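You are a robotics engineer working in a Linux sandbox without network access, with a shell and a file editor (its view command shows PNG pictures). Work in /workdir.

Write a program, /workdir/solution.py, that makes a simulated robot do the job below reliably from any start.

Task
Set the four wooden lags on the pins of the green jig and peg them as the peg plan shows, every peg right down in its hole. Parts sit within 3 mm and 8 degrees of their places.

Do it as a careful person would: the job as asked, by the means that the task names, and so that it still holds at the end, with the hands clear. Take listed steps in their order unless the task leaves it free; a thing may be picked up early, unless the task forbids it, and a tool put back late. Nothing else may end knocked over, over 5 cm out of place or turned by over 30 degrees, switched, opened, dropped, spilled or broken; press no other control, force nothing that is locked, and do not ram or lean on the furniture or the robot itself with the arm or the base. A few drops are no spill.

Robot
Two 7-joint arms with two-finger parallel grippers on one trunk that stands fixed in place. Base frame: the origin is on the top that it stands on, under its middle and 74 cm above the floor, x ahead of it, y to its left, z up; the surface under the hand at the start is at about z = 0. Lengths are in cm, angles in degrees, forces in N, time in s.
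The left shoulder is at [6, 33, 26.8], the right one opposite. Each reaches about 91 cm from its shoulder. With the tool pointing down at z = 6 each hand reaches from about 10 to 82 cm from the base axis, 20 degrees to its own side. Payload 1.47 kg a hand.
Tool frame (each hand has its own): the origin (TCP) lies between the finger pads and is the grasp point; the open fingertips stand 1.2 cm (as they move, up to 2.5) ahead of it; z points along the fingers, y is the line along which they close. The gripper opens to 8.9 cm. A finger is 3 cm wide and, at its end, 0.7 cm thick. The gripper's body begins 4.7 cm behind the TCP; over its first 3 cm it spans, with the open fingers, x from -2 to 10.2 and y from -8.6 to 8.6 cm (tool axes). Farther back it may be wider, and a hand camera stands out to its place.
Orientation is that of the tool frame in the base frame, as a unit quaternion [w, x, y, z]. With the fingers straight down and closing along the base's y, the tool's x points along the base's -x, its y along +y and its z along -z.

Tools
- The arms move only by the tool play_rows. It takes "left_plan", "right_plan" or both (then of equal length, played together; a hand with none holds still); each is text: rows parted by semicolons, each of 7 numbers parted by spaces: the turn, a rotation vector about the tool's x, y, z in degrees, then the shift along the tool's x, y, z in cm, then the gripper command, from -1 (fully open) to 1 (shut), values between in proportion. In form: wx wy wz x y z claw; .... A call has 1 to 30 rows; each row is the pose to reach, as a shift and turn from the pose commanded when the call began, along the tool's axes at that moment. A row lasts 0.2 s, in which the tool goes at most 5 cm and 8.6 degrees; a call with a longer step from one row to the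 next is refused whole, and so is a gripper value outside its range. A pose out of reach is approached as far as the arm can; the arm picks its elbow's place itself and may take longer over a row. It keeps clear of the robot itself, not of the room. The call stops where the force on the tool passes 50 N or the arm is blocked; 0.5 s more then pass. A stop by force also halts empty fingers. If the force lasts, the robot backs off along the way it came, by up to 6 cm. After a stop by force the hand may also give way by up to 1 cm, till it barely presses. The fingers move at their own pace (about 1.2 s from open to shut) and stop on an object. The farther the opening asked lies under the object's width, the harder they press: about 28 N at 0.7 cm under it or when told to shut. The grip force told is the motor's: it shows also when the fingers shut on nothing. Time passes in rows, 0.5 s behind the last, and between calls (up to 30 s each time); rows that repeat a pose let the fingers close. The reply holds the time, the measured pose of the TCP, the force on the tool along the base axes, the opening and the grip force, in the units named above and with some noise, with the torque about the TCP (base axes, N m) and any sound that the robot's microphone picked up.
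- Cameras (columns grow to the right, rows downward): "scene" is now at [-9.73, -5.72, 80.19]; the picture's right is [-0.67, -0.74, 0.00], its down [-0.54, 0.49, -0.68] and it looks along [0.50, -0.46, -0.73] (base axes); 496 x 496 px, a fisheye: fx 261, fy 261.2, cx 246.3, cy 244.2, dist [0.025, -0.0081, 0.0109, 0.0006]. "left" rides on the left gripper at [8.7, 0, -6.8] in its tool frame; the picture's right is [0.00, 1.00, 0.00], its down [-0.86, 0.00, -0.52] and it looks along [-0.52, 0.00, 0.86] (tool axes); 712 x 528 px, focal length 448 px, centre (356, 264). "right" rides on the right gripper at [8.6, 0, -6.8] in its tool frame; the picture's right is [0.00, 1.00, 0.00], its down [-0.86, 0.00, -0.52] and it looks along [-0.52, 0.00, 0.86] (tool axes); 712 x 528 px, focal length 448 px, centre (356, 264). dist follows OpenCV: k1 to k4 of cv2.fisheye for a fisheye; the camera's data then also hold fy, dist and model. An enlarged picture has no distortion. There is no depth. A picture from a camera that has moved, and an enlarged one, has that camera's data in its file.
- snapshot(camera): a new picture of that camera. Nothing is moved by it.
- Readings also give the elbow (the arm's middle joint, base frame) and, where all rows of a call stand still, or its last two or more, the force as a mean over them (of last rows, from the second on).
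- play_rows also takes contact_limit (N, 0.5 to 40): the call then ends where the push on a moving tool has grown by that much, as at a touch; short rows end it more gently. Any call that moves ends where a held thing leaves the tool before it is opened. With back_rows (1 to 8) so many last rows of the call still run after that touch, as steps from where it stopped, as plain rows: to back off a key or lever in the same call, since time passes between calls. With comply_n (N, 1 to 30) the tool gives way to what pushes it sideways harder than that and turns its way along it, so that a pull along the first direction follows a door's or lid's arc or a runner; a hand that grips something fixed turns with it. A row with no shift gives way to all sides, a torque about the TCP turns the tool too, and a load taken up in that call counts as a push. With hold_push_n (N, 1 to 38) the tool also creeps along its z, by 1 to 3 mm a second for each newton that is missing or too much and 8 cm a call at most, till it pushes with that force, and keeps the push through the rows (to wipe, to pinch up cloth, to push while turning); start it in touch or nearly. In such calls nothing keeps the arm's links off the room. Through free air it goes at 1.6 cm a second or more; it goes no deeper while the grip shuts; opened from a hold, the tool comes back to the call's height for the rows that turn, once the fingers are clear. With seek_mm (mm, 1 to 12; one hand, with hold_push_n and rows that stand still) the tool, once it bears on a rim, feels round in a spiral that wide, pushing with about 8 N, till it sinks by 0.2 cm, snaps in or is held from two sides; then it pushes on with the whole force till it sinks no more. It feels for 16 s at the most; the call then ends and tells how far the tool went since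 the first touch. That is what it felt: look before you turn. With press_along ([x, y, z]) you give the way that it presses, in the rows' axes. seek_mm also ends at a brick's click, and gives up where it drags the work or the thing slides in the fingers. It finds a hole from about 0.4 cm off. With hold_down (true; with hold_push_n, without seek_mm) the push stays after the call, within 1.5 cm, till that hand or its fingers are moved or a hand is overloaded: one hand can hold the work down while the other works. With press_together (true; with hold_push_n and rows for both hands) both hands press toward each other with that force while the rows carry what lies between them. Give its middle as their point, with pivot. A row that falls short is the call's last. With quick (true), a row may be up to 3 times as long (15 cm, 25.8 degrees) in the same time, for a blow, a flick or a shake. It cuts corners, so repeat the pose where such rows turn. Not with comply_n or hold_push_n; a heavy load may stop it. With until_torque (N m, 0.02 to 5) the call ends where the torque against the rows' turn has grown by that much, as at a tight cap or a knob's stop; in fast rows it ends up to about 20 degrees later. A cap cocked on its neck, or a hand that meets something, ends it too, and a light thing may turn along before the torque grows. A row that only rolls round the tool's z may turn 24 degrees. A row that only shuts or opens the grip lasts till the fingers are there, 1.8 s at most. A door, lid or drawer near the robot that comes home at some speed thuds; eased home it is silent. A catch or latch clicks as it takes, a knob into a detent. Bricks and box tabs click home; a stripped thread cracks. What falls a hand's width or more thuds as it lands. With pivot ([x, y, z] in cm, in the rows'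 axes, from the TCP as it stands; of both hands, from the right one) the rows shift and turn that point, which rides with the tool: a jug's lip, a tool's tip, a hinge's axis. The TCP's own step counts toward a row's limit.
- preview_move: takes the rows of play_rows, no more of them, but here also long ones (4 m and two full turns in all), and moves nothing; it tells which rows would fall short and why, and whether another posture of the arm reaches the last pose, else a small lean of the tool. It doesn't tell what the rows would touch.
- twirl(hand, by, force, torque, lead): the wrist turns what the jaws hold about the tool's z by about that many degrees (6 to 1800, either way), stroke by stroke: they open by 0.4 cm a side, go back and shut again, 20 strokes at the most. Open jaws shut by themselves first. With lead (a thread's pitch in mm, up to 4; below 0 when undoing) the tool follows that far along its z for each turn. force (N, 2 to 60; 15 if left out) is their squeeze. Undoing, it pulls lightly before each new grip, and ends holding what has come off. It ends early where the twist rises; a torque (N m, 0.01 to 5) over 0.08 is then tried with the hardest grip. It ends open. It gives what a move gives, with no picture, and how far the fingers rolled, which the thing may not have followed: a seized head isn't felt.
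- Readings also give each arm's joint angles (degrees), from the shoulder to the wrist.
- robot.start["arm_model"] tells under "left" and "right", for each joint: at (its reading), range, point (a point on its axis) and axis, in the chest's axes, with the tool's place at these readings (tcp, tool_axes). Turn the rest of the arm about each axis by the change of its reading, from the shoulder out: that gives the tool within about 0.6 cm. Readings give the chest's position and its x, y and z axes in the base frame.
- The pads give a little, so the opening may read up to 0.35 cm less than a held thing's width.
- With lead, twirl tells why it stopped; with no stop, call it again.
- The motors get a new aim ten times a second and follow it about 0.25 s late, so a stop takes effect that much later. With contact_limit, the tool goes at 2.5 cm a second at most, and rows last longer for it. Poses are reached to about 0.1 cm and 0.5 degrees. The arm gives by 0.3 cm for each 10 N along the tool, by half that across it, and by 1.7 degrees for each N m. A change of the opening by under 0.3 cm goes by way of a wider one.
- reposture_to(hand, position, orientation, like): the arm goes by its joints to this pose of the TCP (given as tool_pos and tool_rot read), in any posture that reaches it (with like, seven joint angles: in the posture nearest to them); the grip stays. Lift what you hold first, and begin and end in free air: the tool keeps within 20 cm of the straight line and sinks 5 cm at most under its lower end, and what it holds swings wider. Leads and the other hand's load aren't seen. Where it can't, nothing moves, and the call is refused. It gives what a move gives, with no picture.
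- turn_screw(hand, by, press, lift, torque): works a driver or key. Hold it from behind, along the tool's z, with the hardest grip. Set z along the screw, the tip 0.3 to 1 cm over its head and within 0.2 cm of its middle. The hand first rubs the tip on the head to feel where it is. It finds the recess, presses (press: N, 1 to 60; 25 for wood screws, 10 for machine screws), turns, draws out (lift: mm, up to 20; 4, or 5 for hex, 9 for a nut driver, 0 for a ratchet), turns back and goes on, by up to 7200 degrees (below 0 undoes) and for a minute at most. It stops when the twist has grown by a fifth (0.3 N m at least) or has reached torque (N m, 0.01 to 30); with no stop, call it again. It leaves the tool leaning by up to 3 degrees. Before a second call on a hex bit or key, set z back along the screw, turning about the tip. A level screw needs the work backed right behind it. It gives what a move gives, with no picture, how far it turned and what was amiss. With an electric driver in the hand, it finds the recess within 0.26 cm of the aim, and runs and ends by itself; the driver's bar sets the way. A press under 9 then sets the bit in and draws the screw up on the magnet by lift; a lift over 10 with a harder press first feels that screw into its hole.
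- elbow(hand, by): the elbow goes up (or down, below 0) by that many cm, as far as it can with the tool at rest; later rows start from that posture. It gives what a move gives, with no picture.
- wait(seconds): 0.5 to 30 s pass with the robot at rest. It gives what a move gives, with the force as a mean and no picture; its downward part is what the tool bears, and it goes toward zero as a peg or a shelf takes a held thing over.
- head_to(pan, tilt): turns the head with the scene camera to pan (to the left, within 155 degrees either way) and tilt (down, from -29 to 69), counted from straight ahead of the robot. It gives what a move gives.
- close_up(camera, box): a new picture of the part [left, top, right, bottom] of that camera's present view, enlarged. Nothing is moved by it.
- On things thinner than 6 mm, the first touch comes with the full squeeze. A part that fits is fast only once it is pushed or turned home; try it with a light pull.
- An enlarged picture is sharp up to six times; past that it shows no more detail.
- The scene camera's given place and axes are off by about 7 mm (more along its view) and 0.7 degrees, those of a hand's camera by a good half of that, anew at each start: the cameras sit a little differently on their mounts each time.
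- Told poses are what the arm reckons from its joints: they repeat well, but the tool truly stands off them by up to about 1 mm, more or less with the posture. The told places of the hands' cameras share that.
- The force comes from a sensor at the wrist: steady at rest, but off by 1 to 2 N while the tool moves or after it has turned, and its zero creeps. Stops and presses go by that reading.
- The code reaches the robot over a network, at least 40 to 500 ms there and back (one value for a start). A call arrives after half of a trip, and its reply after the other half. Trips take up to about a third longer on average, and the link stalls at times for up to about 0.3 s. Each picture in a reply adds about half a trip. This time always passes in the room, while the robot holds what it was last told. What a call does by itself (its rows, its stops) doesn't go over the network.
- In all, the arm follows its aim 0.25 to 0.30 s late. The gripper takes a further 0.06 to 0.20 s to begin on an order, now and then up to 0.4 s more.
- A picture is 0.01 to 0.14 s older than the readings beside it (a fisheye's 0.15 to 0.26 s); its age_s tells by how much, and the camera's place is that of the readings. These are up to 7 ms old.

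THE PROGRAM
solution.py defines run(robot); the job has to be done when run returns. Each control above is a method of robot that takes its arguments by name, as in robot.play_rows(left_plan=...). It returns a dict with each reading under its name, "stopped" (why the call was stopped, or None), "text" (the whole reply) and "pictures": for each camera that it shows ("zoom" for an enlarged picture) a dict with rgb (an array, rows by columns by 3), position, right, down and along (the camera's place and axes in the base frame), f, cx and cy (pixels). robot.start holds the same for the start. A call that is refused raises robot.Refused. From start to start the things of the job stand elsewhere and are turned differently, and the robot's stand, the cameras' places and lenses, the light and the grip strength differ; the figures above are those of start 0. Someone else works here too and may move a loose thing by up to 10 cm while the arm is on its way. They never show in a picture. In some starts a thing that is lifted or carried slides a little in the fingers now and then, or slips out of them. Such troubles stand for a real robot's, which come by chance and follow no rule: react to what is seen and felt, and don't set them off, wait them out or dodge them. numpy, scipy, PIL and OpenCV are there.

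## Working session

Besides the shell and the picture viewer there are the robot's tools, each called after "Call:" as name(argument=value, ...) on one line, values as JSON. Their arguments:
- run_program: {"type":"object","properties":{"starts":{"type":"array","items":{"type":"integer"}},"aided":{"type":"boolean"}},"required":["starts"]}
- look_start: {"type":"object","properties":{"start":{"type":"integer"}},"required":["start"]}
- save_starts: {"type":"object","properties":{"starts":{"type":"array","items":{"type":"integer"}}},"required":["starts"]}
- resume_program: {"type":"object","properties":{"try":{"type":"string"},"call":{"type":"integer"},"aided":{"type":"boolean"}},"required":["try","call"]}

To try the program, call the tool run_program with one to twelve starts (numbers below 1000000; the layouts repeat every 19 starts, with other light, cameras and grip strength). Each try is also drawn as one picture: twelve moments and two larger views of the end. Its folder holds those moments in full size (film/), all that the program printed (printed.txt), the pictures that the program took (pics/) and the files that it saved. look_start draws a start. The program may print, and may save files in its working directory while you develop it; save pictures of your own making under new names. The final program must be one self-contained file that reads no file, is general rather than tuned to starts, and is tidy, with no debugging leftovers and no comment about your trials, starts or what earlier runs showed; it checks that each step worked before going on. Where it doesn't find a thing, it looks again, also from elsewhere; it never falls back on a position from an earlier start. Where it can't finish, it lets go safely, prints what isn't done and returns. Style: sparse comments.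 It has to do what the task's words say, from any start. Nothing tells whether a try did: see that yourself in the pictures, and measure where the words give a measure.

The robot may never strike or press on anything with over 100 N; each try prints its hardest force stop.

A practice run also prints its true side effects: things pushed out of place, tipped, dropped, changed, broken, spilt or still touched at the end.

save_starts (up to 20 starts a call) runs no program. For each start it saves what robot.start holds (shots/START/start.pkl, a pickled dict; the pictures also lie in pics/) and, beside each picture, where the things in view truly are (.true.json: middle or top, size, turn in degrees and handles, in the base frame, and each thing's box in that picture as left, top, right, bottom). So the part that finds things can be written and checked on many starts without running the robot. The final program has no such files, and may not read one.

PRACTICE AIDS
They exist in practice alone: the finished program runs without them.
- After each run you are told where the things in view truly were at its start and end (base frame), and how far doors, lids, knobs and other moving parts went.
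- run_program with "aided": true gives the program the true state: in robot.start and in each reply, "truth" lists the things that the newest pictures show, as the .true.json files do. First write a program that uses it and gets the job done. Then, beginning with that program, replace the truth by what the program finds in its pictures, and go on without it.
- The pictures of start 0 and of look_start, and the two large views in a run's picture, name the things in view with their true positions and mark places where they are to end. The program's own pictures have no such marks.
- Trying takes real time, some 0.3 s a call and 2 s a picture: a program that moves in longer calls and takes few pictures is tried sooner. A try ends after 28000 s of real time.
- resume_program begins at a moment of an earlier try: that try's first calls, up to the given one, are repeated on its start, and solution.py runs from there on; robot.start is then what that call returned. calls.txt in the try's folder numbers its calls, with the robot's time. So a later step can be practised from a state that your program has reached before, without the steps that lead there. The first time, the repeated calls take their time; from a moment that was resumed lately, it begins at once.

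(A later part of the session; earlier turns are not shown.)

```bash
cd /workdir; cat dev/src/f_find.py
```

```text
# Finding things

def tints(picture):
    """How yellow, how green and how warm each pixel is."""
    r, g, b = cv2.GaussianBlur(picture.rgb, (0, 0), 0.9).transpose(2, 0, 1) + 3
    return (g - b) / (g + b), (g - np.maximum(r, b)) / (g + r), (r - b) / (r + b)


def hues(picture):
    """Logarithms of green over red, of green over blue and of green, for each pixel."""
    r, g, b = np.log(cv2.GaussianBlur(picture.rgb, (0, 0), 1.2) + 3).transpose(2, 0, 1)
    return np.dstack([g - r, g - b, g])


def window(size):
    return np.ones((int(size) | 1,) * 2, np.uint8)


def patches(mask, area):
    contours, _ = cv2.findContours(mask.astype(np.uint8), cv2.RETR_LIST, cv2.CHAIN_APPROX_NONE)
    return [contour[:, 0] for contour in contours if cv2.contourArea(contour) > area]


def peaks(picture, image, size, least):
    """The pixels where an image has its local maxima, the highest first."""
    mask = (image == cv2.dilate(image, window(size))) & (image > least) & (picture.free > 0)
    return np.argwhere(mask)[np.argsort(-image[mask]), ::-1]


def rectangle(picture, contour, z):
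    """The frame, length and width of the level rectangle round a patch."""
    (x, y), (a, b), angle = cv2.minAreaRect(picture.on_level(contour, z)[:, :2].astype(np.float32))
    return level(x, y, 0, angle + 90 * (a < b)), max(a, b), min(a, b)


def find_jig(pictures):
    found = []
    for picture in pictures:
        yellow, _, warm = tints(picture)
        for contour in (c for limit in (0.3, 0.37, 0.45, 0.52) for c in patches(yellow * picture.free > limit, 150)):
            stripe, length, width = rectangle(picture, contour, PLATE_TOP)
            if not (6 < length < 17.5 and 0.5 < width < 1.7):
                continue
            for end, yaw in itertools.product((1, -1), (0, 180)):
                guess = stripe @ level(end * (STRIPE_HALF[0] - length / 2), yaw=yaw) @ level(y=-STRIPE_AT)
                plate = place(guess, squares(9, 2) * [1, 1.2, 1] + PLATE_TOP * UP)
                if np.mean((sample(warm, picture.pixels(plate)) < 0.12) & picture.sees(plate)) > 0.5:
                    found.append(fit([picture], JIG, fit([picture], JIG_RIM, guess, RAISED, 1).frame, RAISED))
    jig = best_of(found)
    return levelled(jig.frame, 0) if jig.share > 0.55 else None


def calibrate(pictures, jig):
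    """Finds how the camera really sits on the hand, from views of the jig; returns the jig's fit."""
    eye = pictures[0].eye
    guesses = np.vstack([shifted(jig @ level(yaw=yaw), squares(2, 0.2)) for yaw in (-1, 0, 1)])
    frames = [fit([p], JIG, likeliest([p], JIG_RIM, guesses, 0.2).frame, FREE, 0.5).frame for p in pictures]
    for _ in range(3):
        found = [edges(picture, JIG, frame, 0.12) for picture, frame in zip(pictures, frames)]

        def errors(v):
            doubt = untwist(eye.correction @ twist(v[:6])) * [0.5, 0.5, 0.2, 0.6, 0.6, 0.9]
            return np.r_[misfit(pictures, found, jig @ level(v[6], v[7], 0, v[8]), twist(v[:6])), np.tile(doubt, 100)]

        step = solve(errors, 9)
        eye.correction, jig = eye.correction @ twist(step[:6]), jig @ level(step[6], step[7], 0, step[8])
        frames = [jig] * len(pictures)
    return fit(pictures, JIG, jig, reach=0.15)


def find_rack(pictures):
    found = []
    for picture in pictures:
        _, green, warm = tints(picture)
        for limit in (0.06, 0.11, 0.16, 0.21, 0.26):
            grey = cv2.morphologyEx(((warm < limit) & (green < 0.03)) * picture.free, cv2.MORPH_OPEN, window(5))
            for contour in patches(grey, 5000):
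                guess, length, width = rectangle(picture, contour, RACK_TOP)
                if abs(length - 2 * RACK_HALF[0]) < 2 and abs(width - 2 * RACK_HALF[1]) < 2:
                    found.append(fit([picture], RACK, guess, reach=0.9))
    rack = best_of(found)
    return rack.frame if rack.share > 0.6 else None


def find_card(picture):
    """The pose of the plan's green panel: x up its face, y to the left."""
    yellow, green, _ = tints(picture)
    corners = np.array([(1, 1, 0), (1, -1, 0), (-1, -1, 0), (-1, 1, 0)]) * np.r_[PANEL_HALF, 0]
    for green_limit, yellow_limit in ((0.03, 0.45), (0.0, 0.38), (0.06, 0.52)):
        mask = ((green > green_limit) | (yellow > yellow_limit)) * picture.free
        for contour in patches(cv2.morphologyEx(mask, cv2.MORPH_CLOSE, window(5)), 4000):
            hull = cv2.convexHull(contour)
            quad = cv2.approxPolyDP(hull, 0.03 * cv2.arcLength(hull, True), True)[:, 0]
            for first in range(4 * (len(quad) == 4)):
                rays = (np.roll(quad, first, 0) - picture.centre) / picture.focal
                _, spin, shift = cv2.solvePnP(corners, rays, np.eye(3), None)
                guess = picture.frame @ pose(shift.ravel(), cv2.Rodrigues(spin)[0])
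                if abs(guess[2, 1]) < 0.3 and guess[2, 0] > 0.5 and 5 < guess[2, 3] < 25:
                    card = fit([picture], PLAN, guess, FREE, 1.2)
                    if card.share > 0.7:
                        return card.frame
    return None


def read_plan(picture, card):
    """The kind of peg wanted in each hole, by row from the front and column from the stripe."""
    plan = {}
    for (row, x), (column, y) in itertools.product(enumerate(PLAN_ROWS), enumerate(PLAN_COLUMNS)):
        spots = place(card, np.vstack([disc(0.75, 0, x, y), slab((1.45, 0.8), [0], x, y)]))
        if not picture.sees(spots).all():
            return None
        colours = sample(picture.rgb, picture.pixels(spots))
        red, green, _ = np.median(colours[:-4], axis=0) / np.median(colours[-4:], axis=0)
        if green < 0.65:
            plan[row, column] = RED_PEG if red > 1.5 * green else BLACK_PEG
    return plan


def card_wedge(card):
    return Wedge(stump(levelled(card, 0) @ level(2.4, -3.6), (9.7, 21), 0, CARD_TOP), card)


def find_footprints(pictures, known):
    """Whatever else covers the bench, told by its colour from the wood."""
    cells = grid(np.arange(-5, 60, 0.5), np.arange(-100, 30, 0.5), [0]).reshape(130, -1, 3)
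    seen, bare = np.zeros((2, *cells.shape[:2]), bool)
    for picture in pictures:
        colours, shown = sample(hues(picture), picture.pixels(cells)), picture.sees(cells)
        green, yellow, light = (colours - np.median(colours[shown], axis=0)).transpose(2, 0, 1)
        seen |= shown
        bare |= shown & (green > -0.25) & (yellow - green > -0.17) & (light > -0.9)
    labels, _ = ndimage.label(seen & ~bare & (np.min([block.gap(cells) for block in known], axis=0) > 1.5))
    return Footprints(cKDTree(cells[(labels > 0) & (np.bincount(labels.ravel())[labels] > 28), :2]), TRAVEL_FLOOR)


def hole_spots(picture):
    """Where the picture has a dark spot as big as a lag's hole, taken to be at the height of a lag on the bench."""
    size = HOLE_RADIUS * picture.scale_at(LAG_HEIGHT)
    image = np.log(cv2.GaussianBlur(picture.rgb[..., 0], (0, 0), 0.3 * size) + 10)
    depth = cv2.GaussianBlur(cv2.morphologyEx(image, cv2.MORPH_BLACKHAT, window(2.8 * size)), (0, 0), 0.6 * size)
    return picture.on_level(peaks(picture, depth, 2.8 * size, 0.16), LAG_HEIGHT)


def lag_through(picture, spots, holes):
    """The pose, but for its roll, of a lag whose holes are seen at these spots."""
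    rays = unit(spots - picture.frame[:3, 3])
    across = np.eye(3) - rays[:, :, None] * rays[:, None]
    line = np.linalg.svd(np.concatenate([across, across * holes[:, None, None] / 10], 2).reshape(-1, 6))[2][-1]
    middle, along = line.reshape(2, 3) * 10 / norm(line[3:]) * np.sign(line[:3] @ rays[0])
    x, y = unit(along), unit(np.cross(UP, along))
    return pose(picture.frame[:3, 3] + middle, np.c_[x, y, np.cross(x, y)])


def hole_rows(picture):
    """Guesses at lags, from straight rows of evenly spaced spots."""
    spots = hole_spots(picture)
    tree, guesses = cKDTree(spots), {}
    ends = spots[tree.query_pairs(12, output_type='ndarray')].reshape(-1, 2, 3)
    ends = ends[norm(ends[:, 1] - ends[:, 0], axis=1) > 7.5]
    ends = ends[tree.query(np.linspace(ends[:, 0], ends[:, 1], 5))[0].max(0) < 0.3]
    for (a, b), first in itertools.product(ends, range(5)):
        shares = (HOLES - HOLES[first]) / (HOLES[first + 4] - HOLES[first])
        gaps, nearest = tree.query(a + shares[:, None] * (b - a))
        matched = (gaps < 0.8) & (abs(np.cross(spots[nearest] - a, unit(b - a))[:, 2]) < 0.35)
        if matched.sum() >= 7:
            row = tuple(np.where(matched, nearest, -1))
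            guesses[min(row, row[::-1])] = lag_through(picture, spots[nearest[matched]], HOLES[matched])
    return [guess for guess in guesses.values() if 0.3 < guess[2, 3] < 7 and abs(guess[2, 0]) < 0.5]


def lies_flat(part):
    return part.kind is LAG and np.allclose(part.frame[2], [0, 0, 1, LAG_HEIGHT])


def same_lag(picture, *lags):
    """Whether two lags lie on one line in the picture."""
    (a, b), (c, d) = (picture.on_level(picture.pixels(place(lag.frame, grid([-5, 5], [0], [0]))), 2) for lag in lags)
    return norm(a + b - c - d) < 24 and abs(np.cross([c - a, d - a], unit(b - a))[:, 2]).max() < 1.5


def lags_by_holes(picture):
    """Lags that show their holes, the plainest first. Those flat on the bench are exact, the others guesses."""
    fits = []
    for guess in hole_rows(picture):
        guess = likeliest([picture], LAG_FACE, [rolled(guess, angle) for angle in range(-60, 61, 15)], 0.15).frame
        lag = fit([picture], LAG_FACE, guess, FREE)
        middle = picture.on_level(picture.pixels(guess[:3, 3]), LAG_HEIGHT)
        flat = fit([picture], LAG_FACE, level(*middle, yaw_of(guess)))
        plain = (flat.share > 0.9 and lag.frame[2, 3] < LAG_HEIGHT + 0.35
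                 and picture.sees(place(flat.frame, grid(HOLES, [0], [0]))).sum() >= 8)
        fits.append(Fit(flat.frame, flat.share + 1) if plain else lag)
    return [Part(LAG, lag.frame) for lag in sorted(fits, key=lambda lag: -lag.share) if lag.share > 0.65]


def lags_on_edge(picture):
    """Guesses at lags that stand on a narrow side, from long straight edges."""
    least = 8 * picture.scale_at(3)
    red = cv2.GaussianBlur(90 * np.log(picture.rgb[..., 0] / 20 + 1), (0, 0), 1).astype(np.uint8)
    lines = cv2.HoughLinesP(cv2.Canny(red, 8, 20) * picture.free, 1, np.pi / 360, int(least / 2),
                            minLineLength=least, maxLineGap=8)
    fits = []
    for line, z in itertools.product([] if lines is None else lines, (2.6, 4)):
        a, b = picture.on_level(line.reshape(2, 2), z)
        edge = level(*(a + b) / 2, np.degrees(np.arctan2(b[1] - a[1], b[0] - a[0])))
        shifts = grid(np.arange(-7, 7.1, 0.25), [-LAG_HEIGHT / 2, LAG_HEIGHT / 2], [0])
        guess = likeliest([picture], LAG_EDGE[:1], shifted(edge, shifts @ edge[:3, :3].T), 0.25)
        if guess.share > 0.5 and picture.sees(place(guess.frame, slab((8, 0), [0]))).all():
            fits.append(fit([picture], LAG_EDGE[:1], guess.frame, PITCHED))
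    return [Part(LAG_ON_EDGE, lag.frame) for lag in sorted(fits, key=lambda lag: -lag.share)
            if lag.share > 0.75 and 1 < lag.frame[2, 3] < 7]


def confirm_lag(pictures, guess):
    """Fits a guess from the first picture to all of them; None if they don't bear it out."""
    ray = unit(guess.frame[:3, 3] - pictures[0].frame[:3, 3])
    steps = grid(np.arange(-1.6, 1.7, 0.2), np.arange(-5, 5.1, 0.25), [0]) @ [ray, guess.frame[:3, 0], UP]
    kinds = [(guess.kind, rolled(guess.frame, angle)) for angle in range(-45, 46, 15)]
    if guess.kind is LAG:
        kinds += [(LAG_ON_EDGE, frame @ end @ TO_EDGE) for _, frame in kinds for end in LAG.turns]
    rough = [(likeliest(pictures, kind.model, shifted(frame, steps), 0.25), kind)
             for kind, frame in kinds if tilt_of(frame) < 52]
    if not rough:
        return None
    lag, kind = max(rough, key=lambda pair: pair[0].share)
    lag = fit(pictures, kind.model, lag.frame, FREE)
    note('confirm', kind is LAG, lag.share, lag.frame[:3, 3], lag.frame[2, :3])
    if lag.share < 0.65:
        return None
    if kind is LAG and tilt_of(lag.frame) < 8 and lag.frame[2, 3] < LAG_HEIGHT + 0.25:
        lag = fit(pictures, LAG_FACE, levelled(lag.frame, LAG_HEIGHT))
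    return Part(kind, lag.frame)


def lag_on(pictures, seat, row):
    """The lag that sits right down on a row's pins, or None."""
    lag = fit(pictures, LAG_FACE, seat, PITCHED)
    back, here, ahead = sum(likeness(p, LAG_FACE, [lag.frame @ level(x) for x in (-2.35, 0, 2.35)]) for p in pictures)
    off = abs(place(lag.frame, LAG.balls[:, :3]) - place(seat, LAG.balls[:, :3])).max()
    note('seat', row, lag.share, off, here - max(back, ahead))
    seated = lag.share > 0.5 and off < 0.35 and here > max(back, ahead) - 0.1
    return Part(LAG, levelled(lag.frame, SEAT_TOP), row) if seated else None


def peg_view(picture, grey):
    """A copy of a picture that is dark only where it has a peg's black or red, judged against a grey."""
    green, yellow, light = (hues(picture) - grey).transpose(2, 0, 1)
    light = np.minimum(light + 8 * np.clip(green + 0.02, 0, 0.12) + 5 * np.clip(yellow - 0.1, 0, 0.2), 0)
    dark = cv2.morphologyEx(light * picture.free, cv2.MORPH_BLACKHAT, window(4.2 * picture.scale_at(2)))
    black = np.min([(dark - 0.3) / 0.2, (0.02 - green) / 0.04, (0.18 - yellow) / 0.12, (yellow + 0.3) / 0.1], axis=0)
    view = copy.copy(picture)
    view.rgb = np.dstack([100 - 25 * np.clip(np.maximum(black, (-green - 0.65) / 0.3) + 0.5, 0, 1)] * 3)
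    return view


def peg_cover(view, hidden):
    """How much of a peg's width round each pixel of a peg view is dark."""
    dark = np.where(view.free, (100 - view.rgb[..., 0]) / 25, np.float32(hidden))
    return cv2.GaussianBlur(dark, (0, 0), 0.45 * view.scale_at(2))


def peg_spots(view):
    return peaks(view, peg_cover(view, 0), 2.5 * view.scale_at(2), 0.45)


def peg_colour(pictures, frame):
    colours = np.vstack([sample(picture.rgb, picture.pixels(place(frame, disc(0.3, -1)))) for picture in pictures])
    red, green, _ = np.median(colours, axis=0)
    return RED_PEG if red > 1.7 * green + 10 else BLACK_PEG


def peg_in(pictures, views, socket, name):
    """The peg that stands right down in a socket, or None."""
    guess = best_shift(pictures + views, PEG_HEAD, socket, 0.2, 0.1)
    if guess.share < 0.45:
        return None
    peg = fit(pictures, PEG_HEAD, guess.frame, MOVED if len(pictures) > 1 else SLID, 0.2)
    note('socket', name, guess.share, peg.share, peg.frame[:3, 3] - socket[:3, 3])
    if peg.share < 0.45 or distance(peg.frame, socket) > 0.3 or abs(peg.frame[2, 3] - socket[2, 3]) > 0.45:
        return None
    return Part(peg_colour(pictures, peg.frame), levelled(peg.frame, socket[2, 3]), name)


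def confirm_peg(pictures, views, line, clutter):
    """Seeks a peg in any attitude near a line of points, resting on the clutter; None if there is none."""
    heads = np.unique((np.vstack([point + squares(1.4, 0.2) for point in line]) * 5).round(), axis=0) / 5
    heads = heads[block_gap(balls_at(heads)[:, None], clutter) > 0.4]
    cover = np.mean([sample(peg_cover(view, 0.6), view.pixels(heads)) for view in views], axis=0)
    heads, rough = heads[np.argsort(-cover)[:250]], []
    for tilt in range(0, 181, 15):
        for yaw in np.linspace(0, 360, int(23.5 * np.sin(np.radians(tilt))) + 1, endpoint=False):
            frames = shifted(pose(axes=turn(2, yaw) @ turn(1, tilt)) @ level(z=HEAD / 2), heads)
            frames = frames[abs(block_gap(carry(frames, BLACK_PEG.balls), clutter)) < 0.35]
            rough += [likeliest(pictures + views, WHOLE_PEG, frames, 0.2)] if len(frames) else []
    if best_of(rough).share < 0.3:
        note('no peg', line[0], best_of(rough).share)
        return None
    peg = fit(pictures + views, WHOLE_PEG, best_of(rough).frame, TIPPED, 0.2)
    tilt, head = tilt_of(peg.frame), place(peg.frame, -HEAD / 2 * UP)
    note('peg', best_of(rough).share, peg.share, place(peg.frame, [0, 0, -1.65]), tilt)
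    square = 90 * round(tilt / 90)
    axes = turn(2, np.degrees(np.arctan2(peg.frame[1, 2], peg.frame[0, 2]))) @ turn(1, square if abs(tilt - square) < 9 else tilt)
    frames = shifted(pose(head, axes) @ level(z=HEAD / 2), np.outer(np.arange(-0.3, 0.31, 0.02), UP))
    frame = frames[abs(block_gap(carry(frames, BLACK_PEG.balls), clutter)).argmin()]
    return Part(peg_colour(pictures, frame), frame) if peg.share > 0.4 else None


def sunk_pegs(pictures, jig):
    """Points in the gaps between the lags that every picture shows less green than the jig's plate."""
    found = []
    for x in GAPS:
        points = place(jig, grid(x + np.linspace(-0.25, 0.25, 5), np.arange(-8.2, 8.3, 0.1), [2.3])).reshape(5, -1, 3)
        greenest = np.full(points.shape[1], np.nan)
        for picture in pictures:
            green, shown = sample(hues(picture), picture.pixels(points))[..., 0].mean(0), picture.sees(points).all(0)
            if shown.mean() > 0.5:
                greenest = np.fmax(greenest, np.where(shown, green - np.percentile(green[shown], 70), np.nan))
        dip = ndimage.uniform_filter1d(np.nan_to_num(greenest).clip(-0.15), 15)
        note('gap', x, dip.min(), points[2, dip.argmin()])
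        if dip.min() < -0.04:
            found.append(points[2, dip.argmin()])
    return found
```

```bash
cd /workdir; cat dev/src/g_bench.py
```

```text
# Keeping track of the bench

class Bench:
    """What is known to be where, and the looking that finds it out."""

    def __init__(self, arm, eye):
        self.arm, self.eye = arm, eye
        self.jig = self.rack = self.grey = self.others = None
        self.wanted = dict.fromkeys(range(len(ROWS)), LAG)
        self.parts = []
        self.dismissed, self.unfound = [], 0

    @property
    def placed(self):
        return {part.place: part for part in self.parts}

    @property
    def lags(self):
        return [part for part in self.parts if part.is_lag]

    @property
    def pegs(self):
        return [part for part in self.parts if not part.is_lag]

    @property
    def all_seated(self):
        return all(row in self.placed for row in range(len(ROWS)))

    def undone(self):
        """The places that lack their part or hold a wrong one."""
        kinds = {part.place: part.kind for part in self.parts if part.place not in (None, IN_RACK, IN_GAP)}
        return [name for name in {**self.wanted, **kinds} if kinds.get(name) is not self.wanted.get(name)]

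    def lacking(self):
        """How many of the pegs that the plan needs are unaccounted for."""
        return sum(max(sum(wanted is kind for wanted in self.wanted.values())
                       - sum(peg.kind is kind for peg in self.pegs), 0) for kind in (BLACK_PEG, RED_PEG))

    def socket(self, name):
        """The pose of a part that is right down in a row or a hole."""
        if isinstance(name, int):
            return self.jig @ level(ROWS[name], 0, SEAT_TOP, -90)
        row, column = name
        return self.placed[row].frame @ level(HOLES[column + 1], 0, HEAD)

    def rack_sockets(self):
        """Those that are empty."""
        sockets = [] if self.rack is None else [pose(hole + HEAD * UP) for hole in place(self.rack, RACK_HOLES)]
        return [socket for socket in sockets if all(distance(socket, peg.frame) > 1 for peg in self.pegs)]

    def landmark(self, name):
        """The model, the pose and the free axes of what shows where a place is."""
        if isinstance(name, int):
            return JIG, self.jig, FLAT
        if name == IN_RACK:
            holes = [place(inv(self.rack), socket[:3, 3]) for socket in self.rack_sockets()]
            return [Shape(disc(HOLE_RADIUS, RACK_TOP, x, y), DARK, 16) for x, y, _ in holes], self.rack, SLID
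        holes = [shape for column, shape in enumerate(LAG_HOLES[1:-1]) if (name[0], column) not in self.placed]
        return LAG_FACE[:1] + holes, self.placed[name[0]].frame, FLAT

    def fixtures(self):
        return ([stump(self.jig, JIG_HALF, 0, PLATE_TOP)]
                + [stump(self.jig @ level(y=y), RAIL_HALF, 0, RAIL_TOP) for y in PINS]
                + ([] if self.rack is None else [stump(self.rack, RACK_HALF, 0, RACK_TOP)]))

    def clutter(self, but=None):
        """The low things that the fingers have to miss, the bench itself first."""
        pins = [stump(self.jig @ pose(pin), (0, 0), 0.4, PIN_TOP) for pin in grid(ROWS, PINS, [0])]
        return ([stump(level(), (999, 999), 0, 0)] + self.fixtures() + pins
                + [part.block for part in self.parts if part is not but])

    def around(self, radius, bearing, z=0):
        return self.arm.chain.shoulder * [1, 1, 0] + radius * direction(bearing, 90) + z * UP

    def sweep(self, near=None, height=44):
        """Views from above all round the arm; those near a point first, if one is given."""
        stops = [(26, -55), (26, 0), (26, 55), (36, 30), (34, -30), (22, 85), (38, 60), (22, -95), (36, -75), (20, 30),
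                 (20, -28), (36, 0), (48, 42)]
        spots = sorted((self.around(*stop) for stop in stops), key=lambda spot: near is None or norm(spot - near))
        return self.eye.views(*[(spot, height) for spot in spots])

    def get_bearings(self):
        """Finds the jig and reads the plan; returns the wide pictures that it took."""
        pictures = []
        for picture in self.sweep():
            pictures.append(picture)
            if len(pictures) >= 3 and (jig := find_jig(pictures[-3:])) is not None:
                break
        else:
            raise Setback('the jig is not to be seen')
        note('jig', jig[:2, 3], yaw_of(jig))
        card = self.read_card(jig)
        beyond_rack = [stump(jig @ level(0, -72), (40, 30), 0, 18), stump(jig @ level(25, -62), (15, 30), 0, CARD_TOP)]
        self.arm.tall_things = [card_wedge(card)] + beyond_rack
        self.arm.floor, self.arm.far_edge = TRAVEL_FLOOR, card[0, 3] + 5
        close = [picture for height, heading, slant in ((22, 0, 25), (28, 90, 0), (28, -90, 0))
                 for picture in self.eye.views((jig[:3, 3] + PLATE_TOP * UP, height, 0, slant),
                                               headings=heading + np.arange(-20, 21, 20))]
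        found = calibrate(close + [p for p in pictures if p.sees(place(jig, slab((6, 8), [1]))).all()], jig)
        note('calibrated', found.share, found.frame[:2, 3], yaw_of(found.frame), untwist(self.eye.correction))
        if len(close) < 2 or found.share < 0.5:
            self.eye.correction = np.eye(4)
            raise Setback('the views of the jig do not agree')
        self.jig, self.rack = found.frame, find_rack(pictures)
        self.others = find_footprints(pictures, self.fixtures() + self.arm.stands + self.arm.tall_things[:1])
        return pictures

    def read_card(self, jig):
        behind = place(jig, [24, 0, 0]) - self.arm.chain.shoulder
        for swing in (-4, -20, 12, -40, 32, -60, 52):
            bearing = np.degrees(np.arctan2(behind[1], behind[0])) + swing
            for picture in self.eye.views((self.around(41, bearing, 11), 47, bearing + 180, 30), headings=[bearing]):
                card = find_card(picture)
                if card is not None and (plan := read_plan(picture, card)):
                    note('card', card[:3, 3], yaw_of(card), ''.join(f'{r}{c}{v.name[0]} ' for (r, c), v in plan.items()))
                    self.wanted = {**dict.fromkeys(range(len(ROWS)), LAG), **plan}
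                    return card
        raise Setback('the peg plan is not to be seen')

    def take_stock(self):
        """Looks afresh at what is done and at where the other parts are."""
        last_spot = self.arm.aim[:3, 3] * [1, 1, 0]
        hints = [peg.middle for peg in self.pegs if peg.place in (None, IN_GAP)]
        if self.jig is None:
            wide, close = self.get_bearings()[::-1], []
            last_spot = self.jig[:3, 3] if self.rack is None else self.rack[:3, 3]
        else:
            wide, close = self.eye.views((last_spot, 42), (place(self.jig, [0, 14, 0]), 44)), self.check_jig()
        self.seek_lags(itertools.chain(wide, self.sweep(place(self.jig, [3, 26, 0]))))
        if self.lacking():
            self.seek_strays(close + self.check_rack(), hints + self.sunk_pegs(close), last_spot)
        self.mind_heights()
        note('STOCK', self.lacking(), *[f'{p.kind.name[0]}{"E" * (p.kind is LAG_ON_EDGE)}{p.middle.round(1)}t{tilt_of(p.frame):.0f}{p.place or ""}' for p in self.parts if p.place in (None, IN_GAP)], 'rack', sum(p.place == IN_RACK for p in self.parts), 'undone', len(self.undone()))

    def mind_heights(self):
        self.arm.floor = max([TRAVEL_FLOOR] + [part.top + 0.5 for part in self.parts])

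    def pair(self, frame):
        pictures = list(self.eye.views(*[(frame[:3, 3], 32, yaw_of(frame) + side, 13) for side in (0, 180)]))
        if len(pictures) < 2:
            raise NoWay('no viewpoint is in reach')
        return pictures

    def check_jig(self):
        pictures = self.pair(self.jig)
        seated = {lag.place: lag for lag in self.lags if lag.place is not None}
        self.parts = []
        for row in range(len(ROWS)):
            lag = lag_on(pictures, self.socket(row), row)
            # A loose lag may hide one that is seated.
            self.parts += filter(None, [lag or (seated.get(row) if len(seated) < len(ROWS) else None)])
        views = [] if self.grey is None else [self.peg_view(picture) for picture in pictures]
        for hole in itertools.product(self.placed, range(len(PLAN_COLUMNS))):
            self.parts += filter(None, [peg_in(pictures, views, self.socket(hole), hole)])
        return pictures

    def check_rack(self):
        sweep = self.sweep()
        while self.rack is None and (picture := next(sweep, None)):
            self.rack = find_rack([picture])
        pictures = [] if self.rack is None else self.pair(self.rack)
        self.rack = find_rack(pictures)
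        if self.rack is None:
            raise Setback('the peg rack is not to be seen')
        self.rack = fit(pictures, RACK, self.rack).frame
        top = place(self.rack, squares(5, 0.5) + RACK_TOP * UP)
        self.grey = np.median(np.vstack([sample(hues(picture), picture.pixels(top)) for picture in pictures]), axis=0)
        views = [self.peg_view(picture) for picture in pictures]
        self.parts += filter(None, [peg_in(pictures, views, socket, IN_RACK) for socket in self.rack_sockets()])
        return pictures

    def seek_lags(self, pictures):
        taken = []
        while len(self.lags) < len(ROWS) and (picture := next(pictures, None)):
            taken.append(picture)
            self.add_lags(picture, lags_by_holes(picture))
            for picture in taken if len(taken) == 4 else taken[4:][-1:]:
                self.add_lags(picture, lags_on_edge(picture))

    def add_lags(self, picture, guesses):
        tried = []
        for guess in guesses:
            if (len(self.lags) == len(ROWS) or self.arm.tall_things[0].gap(guess.middle) < 0
                    or any(same_lag(picture, lag, guess) for lag in self.lags + tried)):
                continue
            tried.append(guess)
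            note('guess', guess.kind is LAG, lies_flat(guess), guess.middle, yaw_of(guess.frame))
            if not lies_flat(guess):
                sides = [(guess.middle, 34, yaw_of(guess.frame) + side, 36) for side in (90, -90)]
                guess = confirm_lag([picture, *self.eye.views(*sides)], guess)
            if guess and not any(same_lag(picture, lag, guess) for lag in self.lags):
                self.parts.append(guess)

    def without_pegs(self, picture, but=None):
        return picture.without(place(peg.frame, PEG_HEAD[0].corners) for peg in self.pegs if peg is not but)

    def sunk_pegs(self, pictures):
        return sunk_pegs([self.without_pegs(picture) for picture in pictures], self.jig) if self.all_seated else []

    def peg_view(self, picture, but=None):
        """Leaves out what is known to look dark: other pegs, the gaps between lags, the rails and the rack's sides."""
        shades = [place(self.jig, slab((0.8, LAG_HALF[0]), [SEAT_TOP], x))
                  for row, x in enumerate(GAPS) if {row, row + 1} <= set(self.placed)]
        shades += [place(self.jig, slab((2.9, RAIL_HALF[1]), [PLATE_TOP, RAIL_TOP], x, y))
                   for row, x in enumerate(ROWS) if row not in self.placed for y in PINS]
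        for axis in () if self.rack is None else (0, 1):
            side, camera = slab(RACK_HALF, [0, RACK_TOP]), place(inv(self.rack), picture.frame[:3, 3])[axis]
            if abs(camera) > RACK_HALF[axis]:
                shades.append(place(self.rack, side[side[:, axis] * camera > 0]))
        return self.without_pegs(peg_view(picture, self.grey), but).without(shades)

    def seek_strays(self, pictures, hints, last_spot):
        """Searches ever farther for pegs that are neither in the rack nor in a hole."""
        channel = place(self.jig, [0, -JIG_HALF[1] - 1, 0])
        pictures = itertools.chain(pictures, self.eye.views((channel, 34)), self.sweep(last_spot, 34))
        heights = np.arange(0.6, 5.5, 0.2)
        lines = itertools.chain([grid([x], [y], heights) for x, y, _ in hints],
                                (np.array([picture.on_level(pixel, z) for z in heights])
                                 for picture in pictures for pixel in peg_spots(self.peg_view(picture))))
        while self.lacking() > self.unfound and (line := next(lines, None)) is not None:
            known = [peg.block for peg in self.pegs if peg.place in (None, IN_GAP)] + self.dismissed
            if block_gap(balls_at(line), [self.others, *known, *self.arm.stands, *self.arm.tall_things]) > 0:
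                self.examine(line)
        self.unfound = self.lacking()

    def examine(self, line):
        clutter = self.clutter()
        spot = line[np.argmax(block_gap(balls_at(line)[:, None], clutter) > 0.5)]
        note('examine', spot)
        pictures = list(self.eye.views(*[(spot, 21, bearing, 27) for bearing in (0, 120, 240)], blocks=clutter))
        views = [self.peg_view(picture) for picture in pictures]
        peg = confirm_peg(pictures, views, line, clutter) if len(pictures) > 1 else None
        x, y, _ = place(inv(self.jig), spot if peg is None else peg.middle)
        row = int(abs(GAPS - x).argmin())
        between = abs(GAPS[row] - x) < 0.6 and abs(y) < LAG_HALF[0] and self.all_seated
        if between and (peg is None or peg.top < SEAT_TOP + 0.3):
            frame = self.jig @ level(GAPS[row], y + HEAD / 2, PLATE_TOP, 90) @ LYING
            sunk = any(norm((point - spot)[:2]) < 2.5 for point in self.sunk_pegs(pictures))
            peg = Part(peg_colour(pictures, frame), frame, IN_GAP) if sunk else None
        if peg is None:
            self.dismissed.append(stump(pose(spot), (0, 0), 1, spot[2] + 1))
        else:
            self.parts.append(peg)
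```

```bash
cd /workdir; cat dev/src/h_job.py
```

```text
# The job

Reach = namedtuple('Reach', 'cost part frame joints')
Move = namedtuple('Move', 'cost grip up down')
NO_MOVE = Move(np.inf, None, None, None)
MOST_STEPS, MOST_SEARCHES = 70, 3


def cheapest(options):
    return min(options, key=lambda option: option.cost)


def load_of(kind, hold):
    """A held part as balls in the tool frame, with room for it to swing a little."""
    balls = carry(inv(hold), kind.balls)
    balls[:, 3] += 0.12 * np.maximum(norm(balls[:, :3], axis=1) - 5, 0)
    return balls


class Job:
    def __init__(self, robot):
        self.arm = Arm(robot)
        self.eye = Eye(robot, self.arm)
        self.bench = Bench(self.arm, self.eye)
        self.held = self.grip = None
        self.failures = []

    # Choosing the next move

    def sockets(self, part):
        """The open places on the jig that want such a part, the most cramped first."""
        bench = self.bench
        names = [name for name, kind in bench.wanted.items() if kind is part.kind and name not in bench.placed]
        if not part.is_lag and not bench.all_seated:
            return []
        goals = [Part(part.kind, bench.socket(name), name) for name in names]
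        return sorted(goals, key=lambda goal: distance(goal.frame, self.arm.column.frame))

    def rack_holes(self, part):
        return [] if part.is_lag else [Part(part.kind, frame, IN_RACK, 4) for frame in self.bench.rack_sockets()]

    def clearings(self, part):
        """Free places on the bench from which a part will be easy to take again."""
        arm, bench = self.arm, self.bench
        spots = [bench.around(radius, bearing) for radius in (28, 33, 38, 43) for bearing in range(-60, 71, 10)]
        frames = np.array([level(*spot, yaw) @ rest for spot in spots for yaw in range(0, 360, 30)
                           for rest in part.kind.rests])
        room = block_gap(carry(frames, part.kind.balls), bench.clutter(part)[1:] + arm.tall_things + [bench.others])
        costs = np.maximum(7 - room, 0) + norm(frames[:, :3, 3] - bench.jig[:3, 3], axis=1) / 10
        goals = [Part(part.kind, frames[k], None, costs[k]) for k in np.argsort(costs)[:72] if room[k] > 1.5]
        for goal in goals:
            if tilt_of(goal.frame) > 80:
                righting = next(grip for grip in part.kind.grips if grip.short)
                goal.cost += 2 * arm.best_posture(goal.frame @ righting.hold, righting.opening)[0] - 4
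        return [goal for goal in goals if np.isfinite(goal.cost)]

    def digging(self, peg):
        """A peg between two lags is freed by taking one of them off, after its pegs."""
        bench = self.bench
        front = int(abs(GAPS - place(inv(bench.jig), peg.middle)[0]).argmin())
        rows = [[part for part in bench.pegs if isinstance(part.place, tuple) and part.place[0] == row]
                + [bench.placed[row]] for row in (front + 1, front)]
        *pegs, lag = min(rows, key=lambda parts: len(parts) + 2 * (parts[-1].place == 0))
        for part in pegs or [lag]:
            yield [part], self.rack_holes(part) or self.clearings(part)

    def chores(self):
        """Parts that could be moved and where to, the most pressing first."""
        bench = self.bench
        spare = [part for part in bench.parts if bench.wanted.get(part.place) is not part.kind]
        spare.sort(key=lambda part: (part.place == IN_RACK, -round(part.top), distance(part.frame, bench.jig)))
        lags, pegs = [part for part in spare if lies_flat(part)], [part for part in spare if not part.is_lag]
        for part in spare:
            if part.place == IN_GAP:
                yield from self.digging(part)
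            elif part not in lags and (part.is_lag or bench.fixtures()[0].beside(part.middle) < 0):
                yield [part], self.sockets(part) + self.rack_holes(part)
                yield [part], self.clearings(part)
        for seat in self.sockets(lags[0]) if lags else []:
            yield lags, [seat]
        for lag in lags:
            yield [lag], self.clearings(lag)
        holes = {hole.place: hole for peg in pegs for hole in self.sockets(peg)}
        for hole in sorted(holes.values(), key=lambda hole: distance(hole.frame, self.arm.column.frame)):
            yield from (([peg], self.sockets(peg) if peg.place is None else [hole])
                        for peg in pegs if peg.kind is hole.kind)
        for peg in (peg for peg in pegs if peg.place != IN_RACK):
            yield [peg], self.rack_holes(peg)
            yield [peg], self.clearings(peg)

    def roomy(self, parts, grip, opening, clutter, short=0):
        """The poses of the parts, as they look alike, in which the hand has room; each with its cost."""
        owners = [part for part in parts for _ in part.kind.turns]
        frames = np.reshape([part.frame @ spin @ level(z=short) for part in parts for spin in part.kind.turns], (-1, 4, 4))
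        tools, hand = frames @ grip.hold, hand_balls(opening)
        index = np.flatnonzero((tools[:, 2, 2] < -0.4) & (abs(tools[:, 2, 1]) < 0.75))
        index = index[block_gap(carry(tools[index], hand), clutter) > 0.05]
        tools = tools[index]
        room = np.min([block_gap(carry(backed(tools, height), hand), clutter) for height in (0.25, 1.2, 2.5)], axis=0)
        costs = 8 * np.maximum(0.35 - room, 0) + 5 * np.clip(0.5 - block_gap(carry(tools, hand), [self.bench.others]), 0, 2)
        for failure in self.failures:
            costs += 5 * (abs(place(failure, 4 * np.eye(3)) - carry(tools, balls_at(4 * np.eye(3)))[..., :3]).max((1, 2)) < 1.5)
        return sorted((Reach(cost + owners[k].cost, owners[k], frames[k], None)
                       for k, cost in zip(index[room > 0.05], costs[room > 0.05])), key=lambda reach: reach.cost)

    def reachable(self, options, grip, opening):
        """Those that the arm gets to, with its posture above each."""
        arm, found = self.arm, []
        for option in options[:400]:
            tool = option.frame @ grip.hold
            cost, joints = arm.best_posture(tool, opening)
            if joints is not None:
                above = arm.over(tool, opening, load_of(option.part.kind, grip.hold))
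                _, joints = arm.best_posture(above, opening, joints)
            if joints is not None:
                found.append(option._replace(cost=option.cost + cost, joints=joints))
            if len(found) == 40:
                break
        return found

    def plan(self, part, goals, best):
        """The cheapest way to bring a part to one of the goals, unless the best so far is cheaper."""
        clutter = self.bench.clutter(part) + self.arm.tall_things
        loose = [other.block for other in self.bench.parts if other.place is None and other is not part]
        goals = [goal for goal in goals if all(block_gap(carry(raised(goal.frame, height), part.kind.balls), loose) > 0.05
                                               for height in (0, 1, 2, 3))]
        for grip in part.kind.grips:
            if grip.cost + 1.5 > best.cost:
                break
            ups = self.roomy([part], grip, grip.opening, clutter)
            downs = ups and self.roomy(goals, grip, grip.release, clutter, grip.short)
            ups = downs and self.reachable(ups, grip, grip.opening)
            for up, down in itertools.product(ups, ups and self.reachable(downs, grip, grip.release)):
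                swing = abs(up.joints - down.joints).max() / 120 + abs(up.joints - self.arm.joints).max() / 240
                best = cheapest([best, Move(grip.cost + up.cost + down.cost + swing, grip, up, down)])
        return best

    def next_move(self):
        for parts, goals in self.chores():
            best = NO_MOVE
            for part in parts if goals else []:
                best = self.plan(part, goals, best)
            if best is not NO_MOVE:
                return best
        return None

    # Handling

    def hover(self, tool, like):
        arm = self.arm
        for _ in range(3):
            _, joints = arm.best_posture(arm.over(tool, arm.opening, arm.load), arm.opening, like)
            if joints is None:
                break
            try:
                arm.travel(joints)
            except NoWay:
                continue
            return self.eye.snap()
        raise NoWay('the hand cannot get over the place')

    def sight(self, picture, part, frame):
        """Where exactly a part lies that is expected at this pose."""
        if part.is_lag:
            seen, share = fit([picture], part.kind.model, frame, reach=0.5)
        else:
            pictures = [picture] + ([self.bench.peg_view(picture, part)] if part.place is None else [])
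            model = [PEG_HEAD[0]._replace(corners=PEG_HEAD[0].corners @ frame[:3, :3].T)]
            spot, share = fit(pictures, model, best_shift(pictures, model, pose(frame[:3, 3]), 0.5, 0.05).frame, SLID, 0.12)
            seen = pose(spot[:3, 3], frame[:3, :3])
        note('sight', share, seen[:3, 3] - frame[:3, 3])
        if share < (0.65 if part.kind is LAG else 0.3) or distance(seen, frame) > 0.7:
            raise Setback(f'the {part.kind.name} is not where it was')
        return seen

    def take(self, up, grip):
        arm, part = self.arm, up.part
        arm.set_opening(grip.opening)
        self.failures.append(up.frame @ grip.hold)
        frame = self.sight(self.hover(up.frame @ grip.hold, up.joints), part, up.frame)
        tool = frame @ grip.hold
        arm.glide(backed(tool, max(arm.aim[2, 3] - tool[2, 3] - 0.5, 0)))
        if arm.feel(tool, 8) > 0.25:
            raise Setback('the fingers met something on their way down')
        if part.is_lag:
            self.sight(self.eye.snap(), part, frame)
        arm.set_opening(0)
        note('gripped', arm.opening, arm.reading['right_finger_force'], arm.reading['right_wrist_force'])
        if not grip.width - 0.4 < arm.opening < grip.width + 0.25:
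            raise Setback(f'the fingers did not close on the {part.kind.name}')
        self.bench.parts.remove(part)
        self.held, self.grip, arm.load = part, grip, load_of(part.kind, grip.hold)
        if part.is_lag and not lies_flat(part):
            self.lift_gently(2.2)
        self.bench.mind_heights()
        arm.rise()
        self.failures.pop()

    def lift_gently(self, height):
        if self.arm.feel(raised(self.arm.aim, height), 18) > 0.5:
            self.arm.release(self.grip.release)
            raise Setback(f'the {self.held.kind.name} is caught')

    def check_hold(self, picture):
        """Measures how the part sits in the fingers, since it may have slid."""
        kind, frame = self.held.kind, picture.tool @ inv(self.grip.hold)
        if kind is LAG:
            seen = fit([picture], LAG_FACE, frame, PITCHED, 0.6)
            if seen.share < 0.85:
                pivots = [picture.tool @ twist([0, 0, 1.8, 0, pitch, 0]) @ level(z=-1.8) @ inv(self.grip.hold)
                          for pitch in range(-30, 31, 5)]
                slides = grid(np.arange(-1.2, 1.3, 0.15), [0], np.arange(-0.9, 1, 0.3))
                seen = best_of(fit([picture], LAG_FACE, likeliest([picture], LAG_FACE, shifted(
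                    pivot, slides @ pivot[:3, :3].T), 0.15).frame, PITCHED) for pivot in pivots)
            note('held', seen.share, untwist(inv(frame) @ seen.frame))
            if seen.share < 0.6:
                return
        else:
            seen = fit([picture], kind.model, frame, SLID, 0.3)
            note('held', seen.share, untwist(inv(frame) @ seen.frame))
            return
        self.grip = self.grip._replace(hold=inv(seen.frame) @ picture.tool)
        self.arm.load = load_of(kind, self.grip.hold)

    def line_up(self, picture, down, clearance):
        """Brings the held part just over its place, as the picture shows both; returns how far off that place is."""
        arm, (model, mark, free) = self.arm, self.bench.landmark(down.part.place)
        self.check_hold(picture)
        seen = fit([picture], model, mark, free, 0.25)
        note('mark', seen.share, untwist(inv(mark) @ seen.frame)[[0, 1, 5]])
        error = seen.frame @ inv(mark) if seen.share > 0.3 else np.eye(4)
        tool = error @ down.frame @ self.grip.hold
        if (arm.best_posture(tool, arm.opening, arm.joints)[1] is None
                or block_gap(carry(tool, hand_balls(arm.opening)), self.bench.clutter()) < -0.1):
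            raise NoWay(f'the {self.held.kind.name} sits too far askew in the fingers')
        arm.glide(raised(tool, max(arm.aim[2, 3] - tool[2, 3], clearance)), raised(tool, clearance))
        return error

    def insert(self, picture, down):
        """Lowers the held part into its place, feeling round where it lands on a rim; returns where that place is."""
        arm = self.arm
        clearance, slack = (2.3, 0.25) if self.held.is_lag else (SHANK + 0.6, 0.6 - self.grip.short / 2)
        for _ in range(3):
            error = self.line_up(picture, down, clearance)
            if self.held.is_lag:
                error = self.line_up(self.eye.snap(), down, clearance)
            tool = error @ down.frame @ self.grip.hold
            arm.feel(raised(tool, -0.8), 6)
            note('down', arm.measured()[2, 3] - tool[2, 3], arm.reading['right_wrist_force'])
            for tries_left in (2, 1, 0):
                if arm.measured()[2, 3] - tool[2, 3] < slack:
                    return error @ down.part.frame
                if tries_left:
                    arm.feel_round(14, 0.4)
                    note('seek', arm.measured()[:3, 3] - tool[:3, 3], arm.reading['stopped'])
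            self.lift_gently(1)
            arm.rise()
            picture = self.eye.snap()
        raise Setback(f'the {self.held.kind.name} does not go into its place')

    def put(self, down):
        """Brings the held part to a goal; tells whether it is then known to be there."""
        arm, goal = self.arm, down.part
        self.failures.append(down.frame @ self.grip.hold)
        aside = level() if goal.is_lag or goal.place is None else level(-1)
        picture = self.hover(down.frame @ aside @ self.grip.hold, down.joints)
        if goal.place is None:
            self.check_hold(picture)
            tool = down.frame @ self.grip.hold
            arm.glide(arm.over(tool, arm.opening, arm.load), backed(tool, 2))
            self.let_go(backed(tool, -1))
            self.failures.pop()
            return False
        frame = self.insert(picture, down)
        self.failures.pop()
        arm.release(self.grip.release)
        arm.glide(raised(arm.aim, max(5 * goal.is_lag, arm.over(arm.aim, arm.opening)[2, 3] - arm.aim[2, 3])))
        picture = self.eye.snap()
        part = lag_on([picture], frame, goal.place) if goal.is_lag else peg_in([picture], [], frame, goal.place)
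        if part is None:
            raise Setback(f'the {goal.kind.name} does not seem to be in its place')
        self.bench.parts.append(part)
        return True

    def let_go(self, toward):
        self.arm.feel(toward, 5)
        self.arm.release(self.grip.release)
        self.arm.rise()

    def recover(self):
        """Sets aside what is still held and takes the hand up."""
        arm = self.arm
        if len(arm.load):
            with contextlib.suppress(Setback):
                self.check_hold(self.eye.snap())
                arm.rise()
                downs = self.roomy(self.clearings(self.held), self.grip, self.grip.release, self.bench.clutter()[1:])
                if downs := self.reachable(downs, self.grip, self.grip.release):
                    self.put(cheapest(downs))
        if len(arm.load):
            self.let_go(raised(arm.aim, -arm.aim[2, 3]))
        if arm.claw == 1 and arm.opening > 0.3:
            arm.release(arm.opening + 0.6)
        arm.floor = max(arm.floor, TRAVEL_FLOOR + 3)
        arm.rise()

    def work(self):
        bench, sure, searches = self.bench, False, 0
        for _ in range(MOST_STEPS):
            try:
                if not sure:
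                    bench.take_stock()
                if move := self.next_move():
                    note('MOVE', move.up.part.kind.name, move.up.part.middle, '->', move.down.part.place, move.down.part.middle, 'cost', move.cost, 'grip', move.grip.cost, move.grip.hold[:3, 3], move.down.joints.round())
                    self.take(move.up, move.grip)
                    sure = self.put(move.down)
                    continue
                searches += not sure
                if not sure and (not bench.undone() or searches == MOST_SEARCHES):
                    return
                bench.dismissed, bench.unfound = [], 0
            except (Setback, self.arm.robot.Refused) as setback:
                note('SETBACK', setback)
                print(f'Setback: {setback}; looking again.')
                with contextlib.suppress(Setback, self.arm.robot.Refused):
                    self.recover()
            sure = False


def run(robot):
    job = Job(robot)
    job.arm.park_left()
    job.work()
    for name in job.bench.undone():
        print('Not done:', f'lag {name + 1}' if isinstance(name, int) else f'hole {name[1] + 1} of lag {name[0] + 1}')
    if not job.bench.undone():
        print('All lags are on their pins and pegged as the plan shows.')
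```

```bash
cd /workdir; ls runs | tail -12; cat dev/hook.py dev/p_inject.py dev/inj.sh dev/build.py dev/sum.py dev/L.py
```

```text
014_start13
014_start15
014_start17
014_start18
015_start11
015_start2
015_start3
015_start9
016_start0
016_start1
016_start2
016_start5


# ---- development hooks (not part of the final file) ----
import pickle as _pickle, time as _time, traceback as _tb
_run = run


class _Logged:
    def __init__(self, robot):
        self._r, self.start, self.Refused = robot, robot.start, robot.Refused
        self.last, self.n, self.log, self.pics = robot.start, 0, [], 0

    def __getattr__(self, name):
        f = getattr(self._r, name)

        def call(**kw):
            self.n += 1
            try:
                o = f(**kw)
            except self.Refused as e:
                self.log.append(dict(n=self.n, name=name, kw=kw, refused=str(e)))
                note('REFUSED', name, str(e)[:150])
                raise
            if 'right_tool_pos' in o:
                self.last = o
            e = dict(n=self.n, name=name, kw=kw, out={k: v for k, v in o.items() if k != 'pictures'})
            if o.get('pictures'):
                self.pics += 1
                p = list(o['pictures'].values())[0]
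                e['shot'] = {k: v for k, v in p.items() if k != 'rgb'}
                e['pic'] = self.pics
                e['opening'] = self.last['right_opening']
                e['correction'] = _EYE[0].correction.copy() if _EYE else np.eye(4)
            self.log.append(e)
            return o
        return call


_EYE, _ROB = [], []
_eye_init = Eye.__init__


def _init(self, *a):
    _eye_init(self, *a)
    _EYE.append(self)


Eye.__init__ = _init


def note(*a):
    r = _ROB[0]
    with np.printoptions(precision=2, suppress=True, linewidth=200):
        with open('notes.txt', 'a') as f:
            print(f"[{r.last.get('time', 0):.0f}s c{r.n} p{r.pics}]", *[f'{x:.2f}' if isinstance(x, float) else x for x in a], file=f)


def run(robot):
    r = _Logged(robot)
    _ROB.append(r)
    try:
        _run(r)
    except Exception:
        note(_tb.format_exc())
        print(_tb.format_exc()[-900:])
    finally:
        start = {k: v for k, v in robot.start.items() if k != 'pictures'}
        start['pictures'] = {c: {k: v for k, v in p.items() if k != 'rgb'} for c, p in robot.start.get('pictures', {}).items()}
        _pickle.dump(dict(start=start, log=r.log), open('log.pkl', 'wb'))
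        note('END cpu', _time.process_time())
# dev only: lets go of carried parts at random, to practise the recovery
_travel, _INJ = Arm.travel, {}


def _travel_inj(self, goal):
    if not _INJ:
        _INJ.update(rng=np.random.default_rng(int(self.robot.start['pictures']['right']['rgb'].sum()) + SEED), lag=N_LAG, peg=N_PEG)
    rng, what = _INJ['rng'], 'lag' if len(self.load) > 10 else 'peg'
    if len(self.load) and _INJ[what] and rng.random() < P_DROP[what]:
        _INJ[what] -= 1
        path = [self.joints] + self.route(goal)
        f = rng.uniform(*SPAN) * (len(path) - 1)
        k = min(int(f), len(path) - 2)
        at = lambda u: path[k] + min(u, 1) * (path[k + 1] - path[k])
        _travel(self, at(f - k))
        T = self.chain.frames(at(f - k + 0.2))[-1]
        step = T[:3, 3] - self.aim[:3, 3]
        T = pose(unit(step) * min(norm(step), 3)) @ self.aim
        note('INJECT', what, self.aim[:3, 3])
        self.load = self.load[:0]
        self.claw = 1 - 2 * (self.opening + 0.8) / FULL_OPENING
        self.glide(T, step=0.8)
        self.set_opening(0)
        raise Setback('the part slipped out of the fingers')
    _travel(self, goal)


Arm.travel = _travel_inj
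#!/bin/bash
# inj.sh N_LAG N_PEG SEED [lo hi]
echo "N_LAG, N_PEG, SEED, SPAN, P_DROP = $1, $2, $3, (${4:-0.05}, ${5:-0.9}), dict(lag=0.5, peg=0.25)" > /tmp/injcfg.py
python3 /workdir/dev/build.py /tmp/injcfg.py /workdir/dev/p_inject.py
"""python3 dev/build.py [final] [extra files...]: lines holding only a note(...) call are dropped from the final build"""
import sys, glob, re
args=sys.argv[1:]
final='final' in args
extra=[a for a in args if a!='final']
parts=[open(f).read().rstrip('\n')+'\n' for f in sorted(glob.glob('/workdir/dev/src/*.py'))]
s='\n\n'.join(parts)
open('/workdir/dev/lib.py','w').write(s+'\n\ndef note(*a):\n    if VERBOSE: print(*a)\nVERBOSE=False\n')
if final:
    s=''.join(l for l in s.splitlines(True) if not re.match(r'\s*note\(',l))
else:
    s+=''.join('\n\n'+open(f).read() for f in extra)+open('/workdir/dev/hook.py').read()
open('/workdir/solution.py','w').write(s)
compile(s,'solution.py','exec')
print(len(s.splitlines()),'lines')
"""python3 dev/sum.py 015 [-v]: verdict from truth (aided) or printed text, setbacks"""
import sys,glob,re,pickle
for d in sorted(glob.glob(f'/workdir/runs/{sys.argv[1]}_start*'),key=lambda d:int(d.split('start')[1])):
    N=open(d+'/notes.txt').read().splitlines()
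    P=open(d+'/printed.txt').read().strip().splitlines()
    print('==',d.split('/')[-1],N[-1],'| moves',sum('MOVE' in l for l in N),'seeks',sum('] seek' in l for l in N),'exams',sum('] examine' in l for l in N),'confirms',sum('] confirm' in l for l in N),'refused',sum('REFUSED' in l for l in N),'|',P[-1][:90] if P else '')
    for l in N:
        if re.search('SETBACK|INJECT|Error',l): print('   ',l[:150])
import sys, glob, pickle, types
sys.path.insert(0,'/workdir/dev')
from lib import *
import lib
from PIL import Image
np.set_printoptions(precision=3, suppress=True, linewidth=190)
class FakeEye: pass
def load_run(d, corr=True):
    if not d.startswith('/'): d='/workdir/runs/'+d
    L=pickle.load(open(d+'/log.pkl','rb'))
    rob=types.SimpleNamespace(start=L['start'])
    arm=Arm(rob); eye=Eye(rob,arm)
    files=sorted(f for f in glob.glob(d+'/pics/*.png') if not f.split('/')[-1].startswith('000_'))
    files.sort(key=lambda f:int(f.split('/')[-1].split('_')[0]))
    last=L['start']
    for e in L['log']:
        if 'right_tool_pos' in e.get('out',{}): last=e['out']
        e['last']=last
    es=[e for e in L['log'] if 'shot' in e]
    if corr and es: eye.correction=es[-1]['correction']
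    class Pics:
        def __len__(s): return len(es)
        def __getitem__(s,k):
            e=es[k-1]; shot=dict(e['shot']); shot['rgb']=np.array(Image.open(files[k-1]).convert('RGB'))
            p=Picture(eye,shot,e['last']); p.truth=e['out'].get('truth'); return p
    return types.SimpleNamespace(P=Pics(),arm=arm,eye=eye,log=L['log'],start=L['start'],files=files,n=len(es))
def load_old(run,names):
    import u
    s=pickle.load(open(f"/workdir/shots/{run.split('start')[1]}/start.pkl",'rb')); rob=types.SimpleNamespace(start=s)
    eye=Eye(rob,Arm(rob)); out=[]
    for n in names.split():
        p=u.load(f'/workdir/runs/{run}/{n}.pkl'); out.append(Picture(eye,p,p['last']))
    return eye,out
def save(ims,cols=2,sc=1.0,f='/workdir/v/a.png'):
    ims=[np.clip(i,0,255).astype(np.uint8) for i in ims]
    ims=[np.dstack([i]*3) if i.ndim==2 else i for i in ims]
    h=max(i.shape[0] for i in ims); w=max(i.shape[1] for i in ims)
    ims=[np.pad(i,((0,h-i.shape[0]),(0,w-i.shape[1]),(0,0))) for i in ims]
    while len(ims)%cols: ims.append(ims[0]*0)
    M=np.vstack([np.hstack(ims[i:i+cols]) for i in range(0,len(ims),cols)])
    if sc!=1: M=cv2.resize(M,None,fx=sc,fy=sc,interpolation=cv2.INTER_AREA if sc<1 else cv2.INTER_CUBIC)
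    Image.fromarray(M).save(f)
def dots(im,uv,col=(255,0,255),r=1):
    for x,y in np.asarray(uv).reshape(-1,2):
        if abs(x)<5000 and abs(y)<5000: cv2.circle(im,(int(round(x*16)),int(round(y*16))),int(r*16),col,-1,cv2.LINE_AA,4)
    return im
def u8(p): return np.ascontiguousarray(p.rgb.astype(np.uint8))
```

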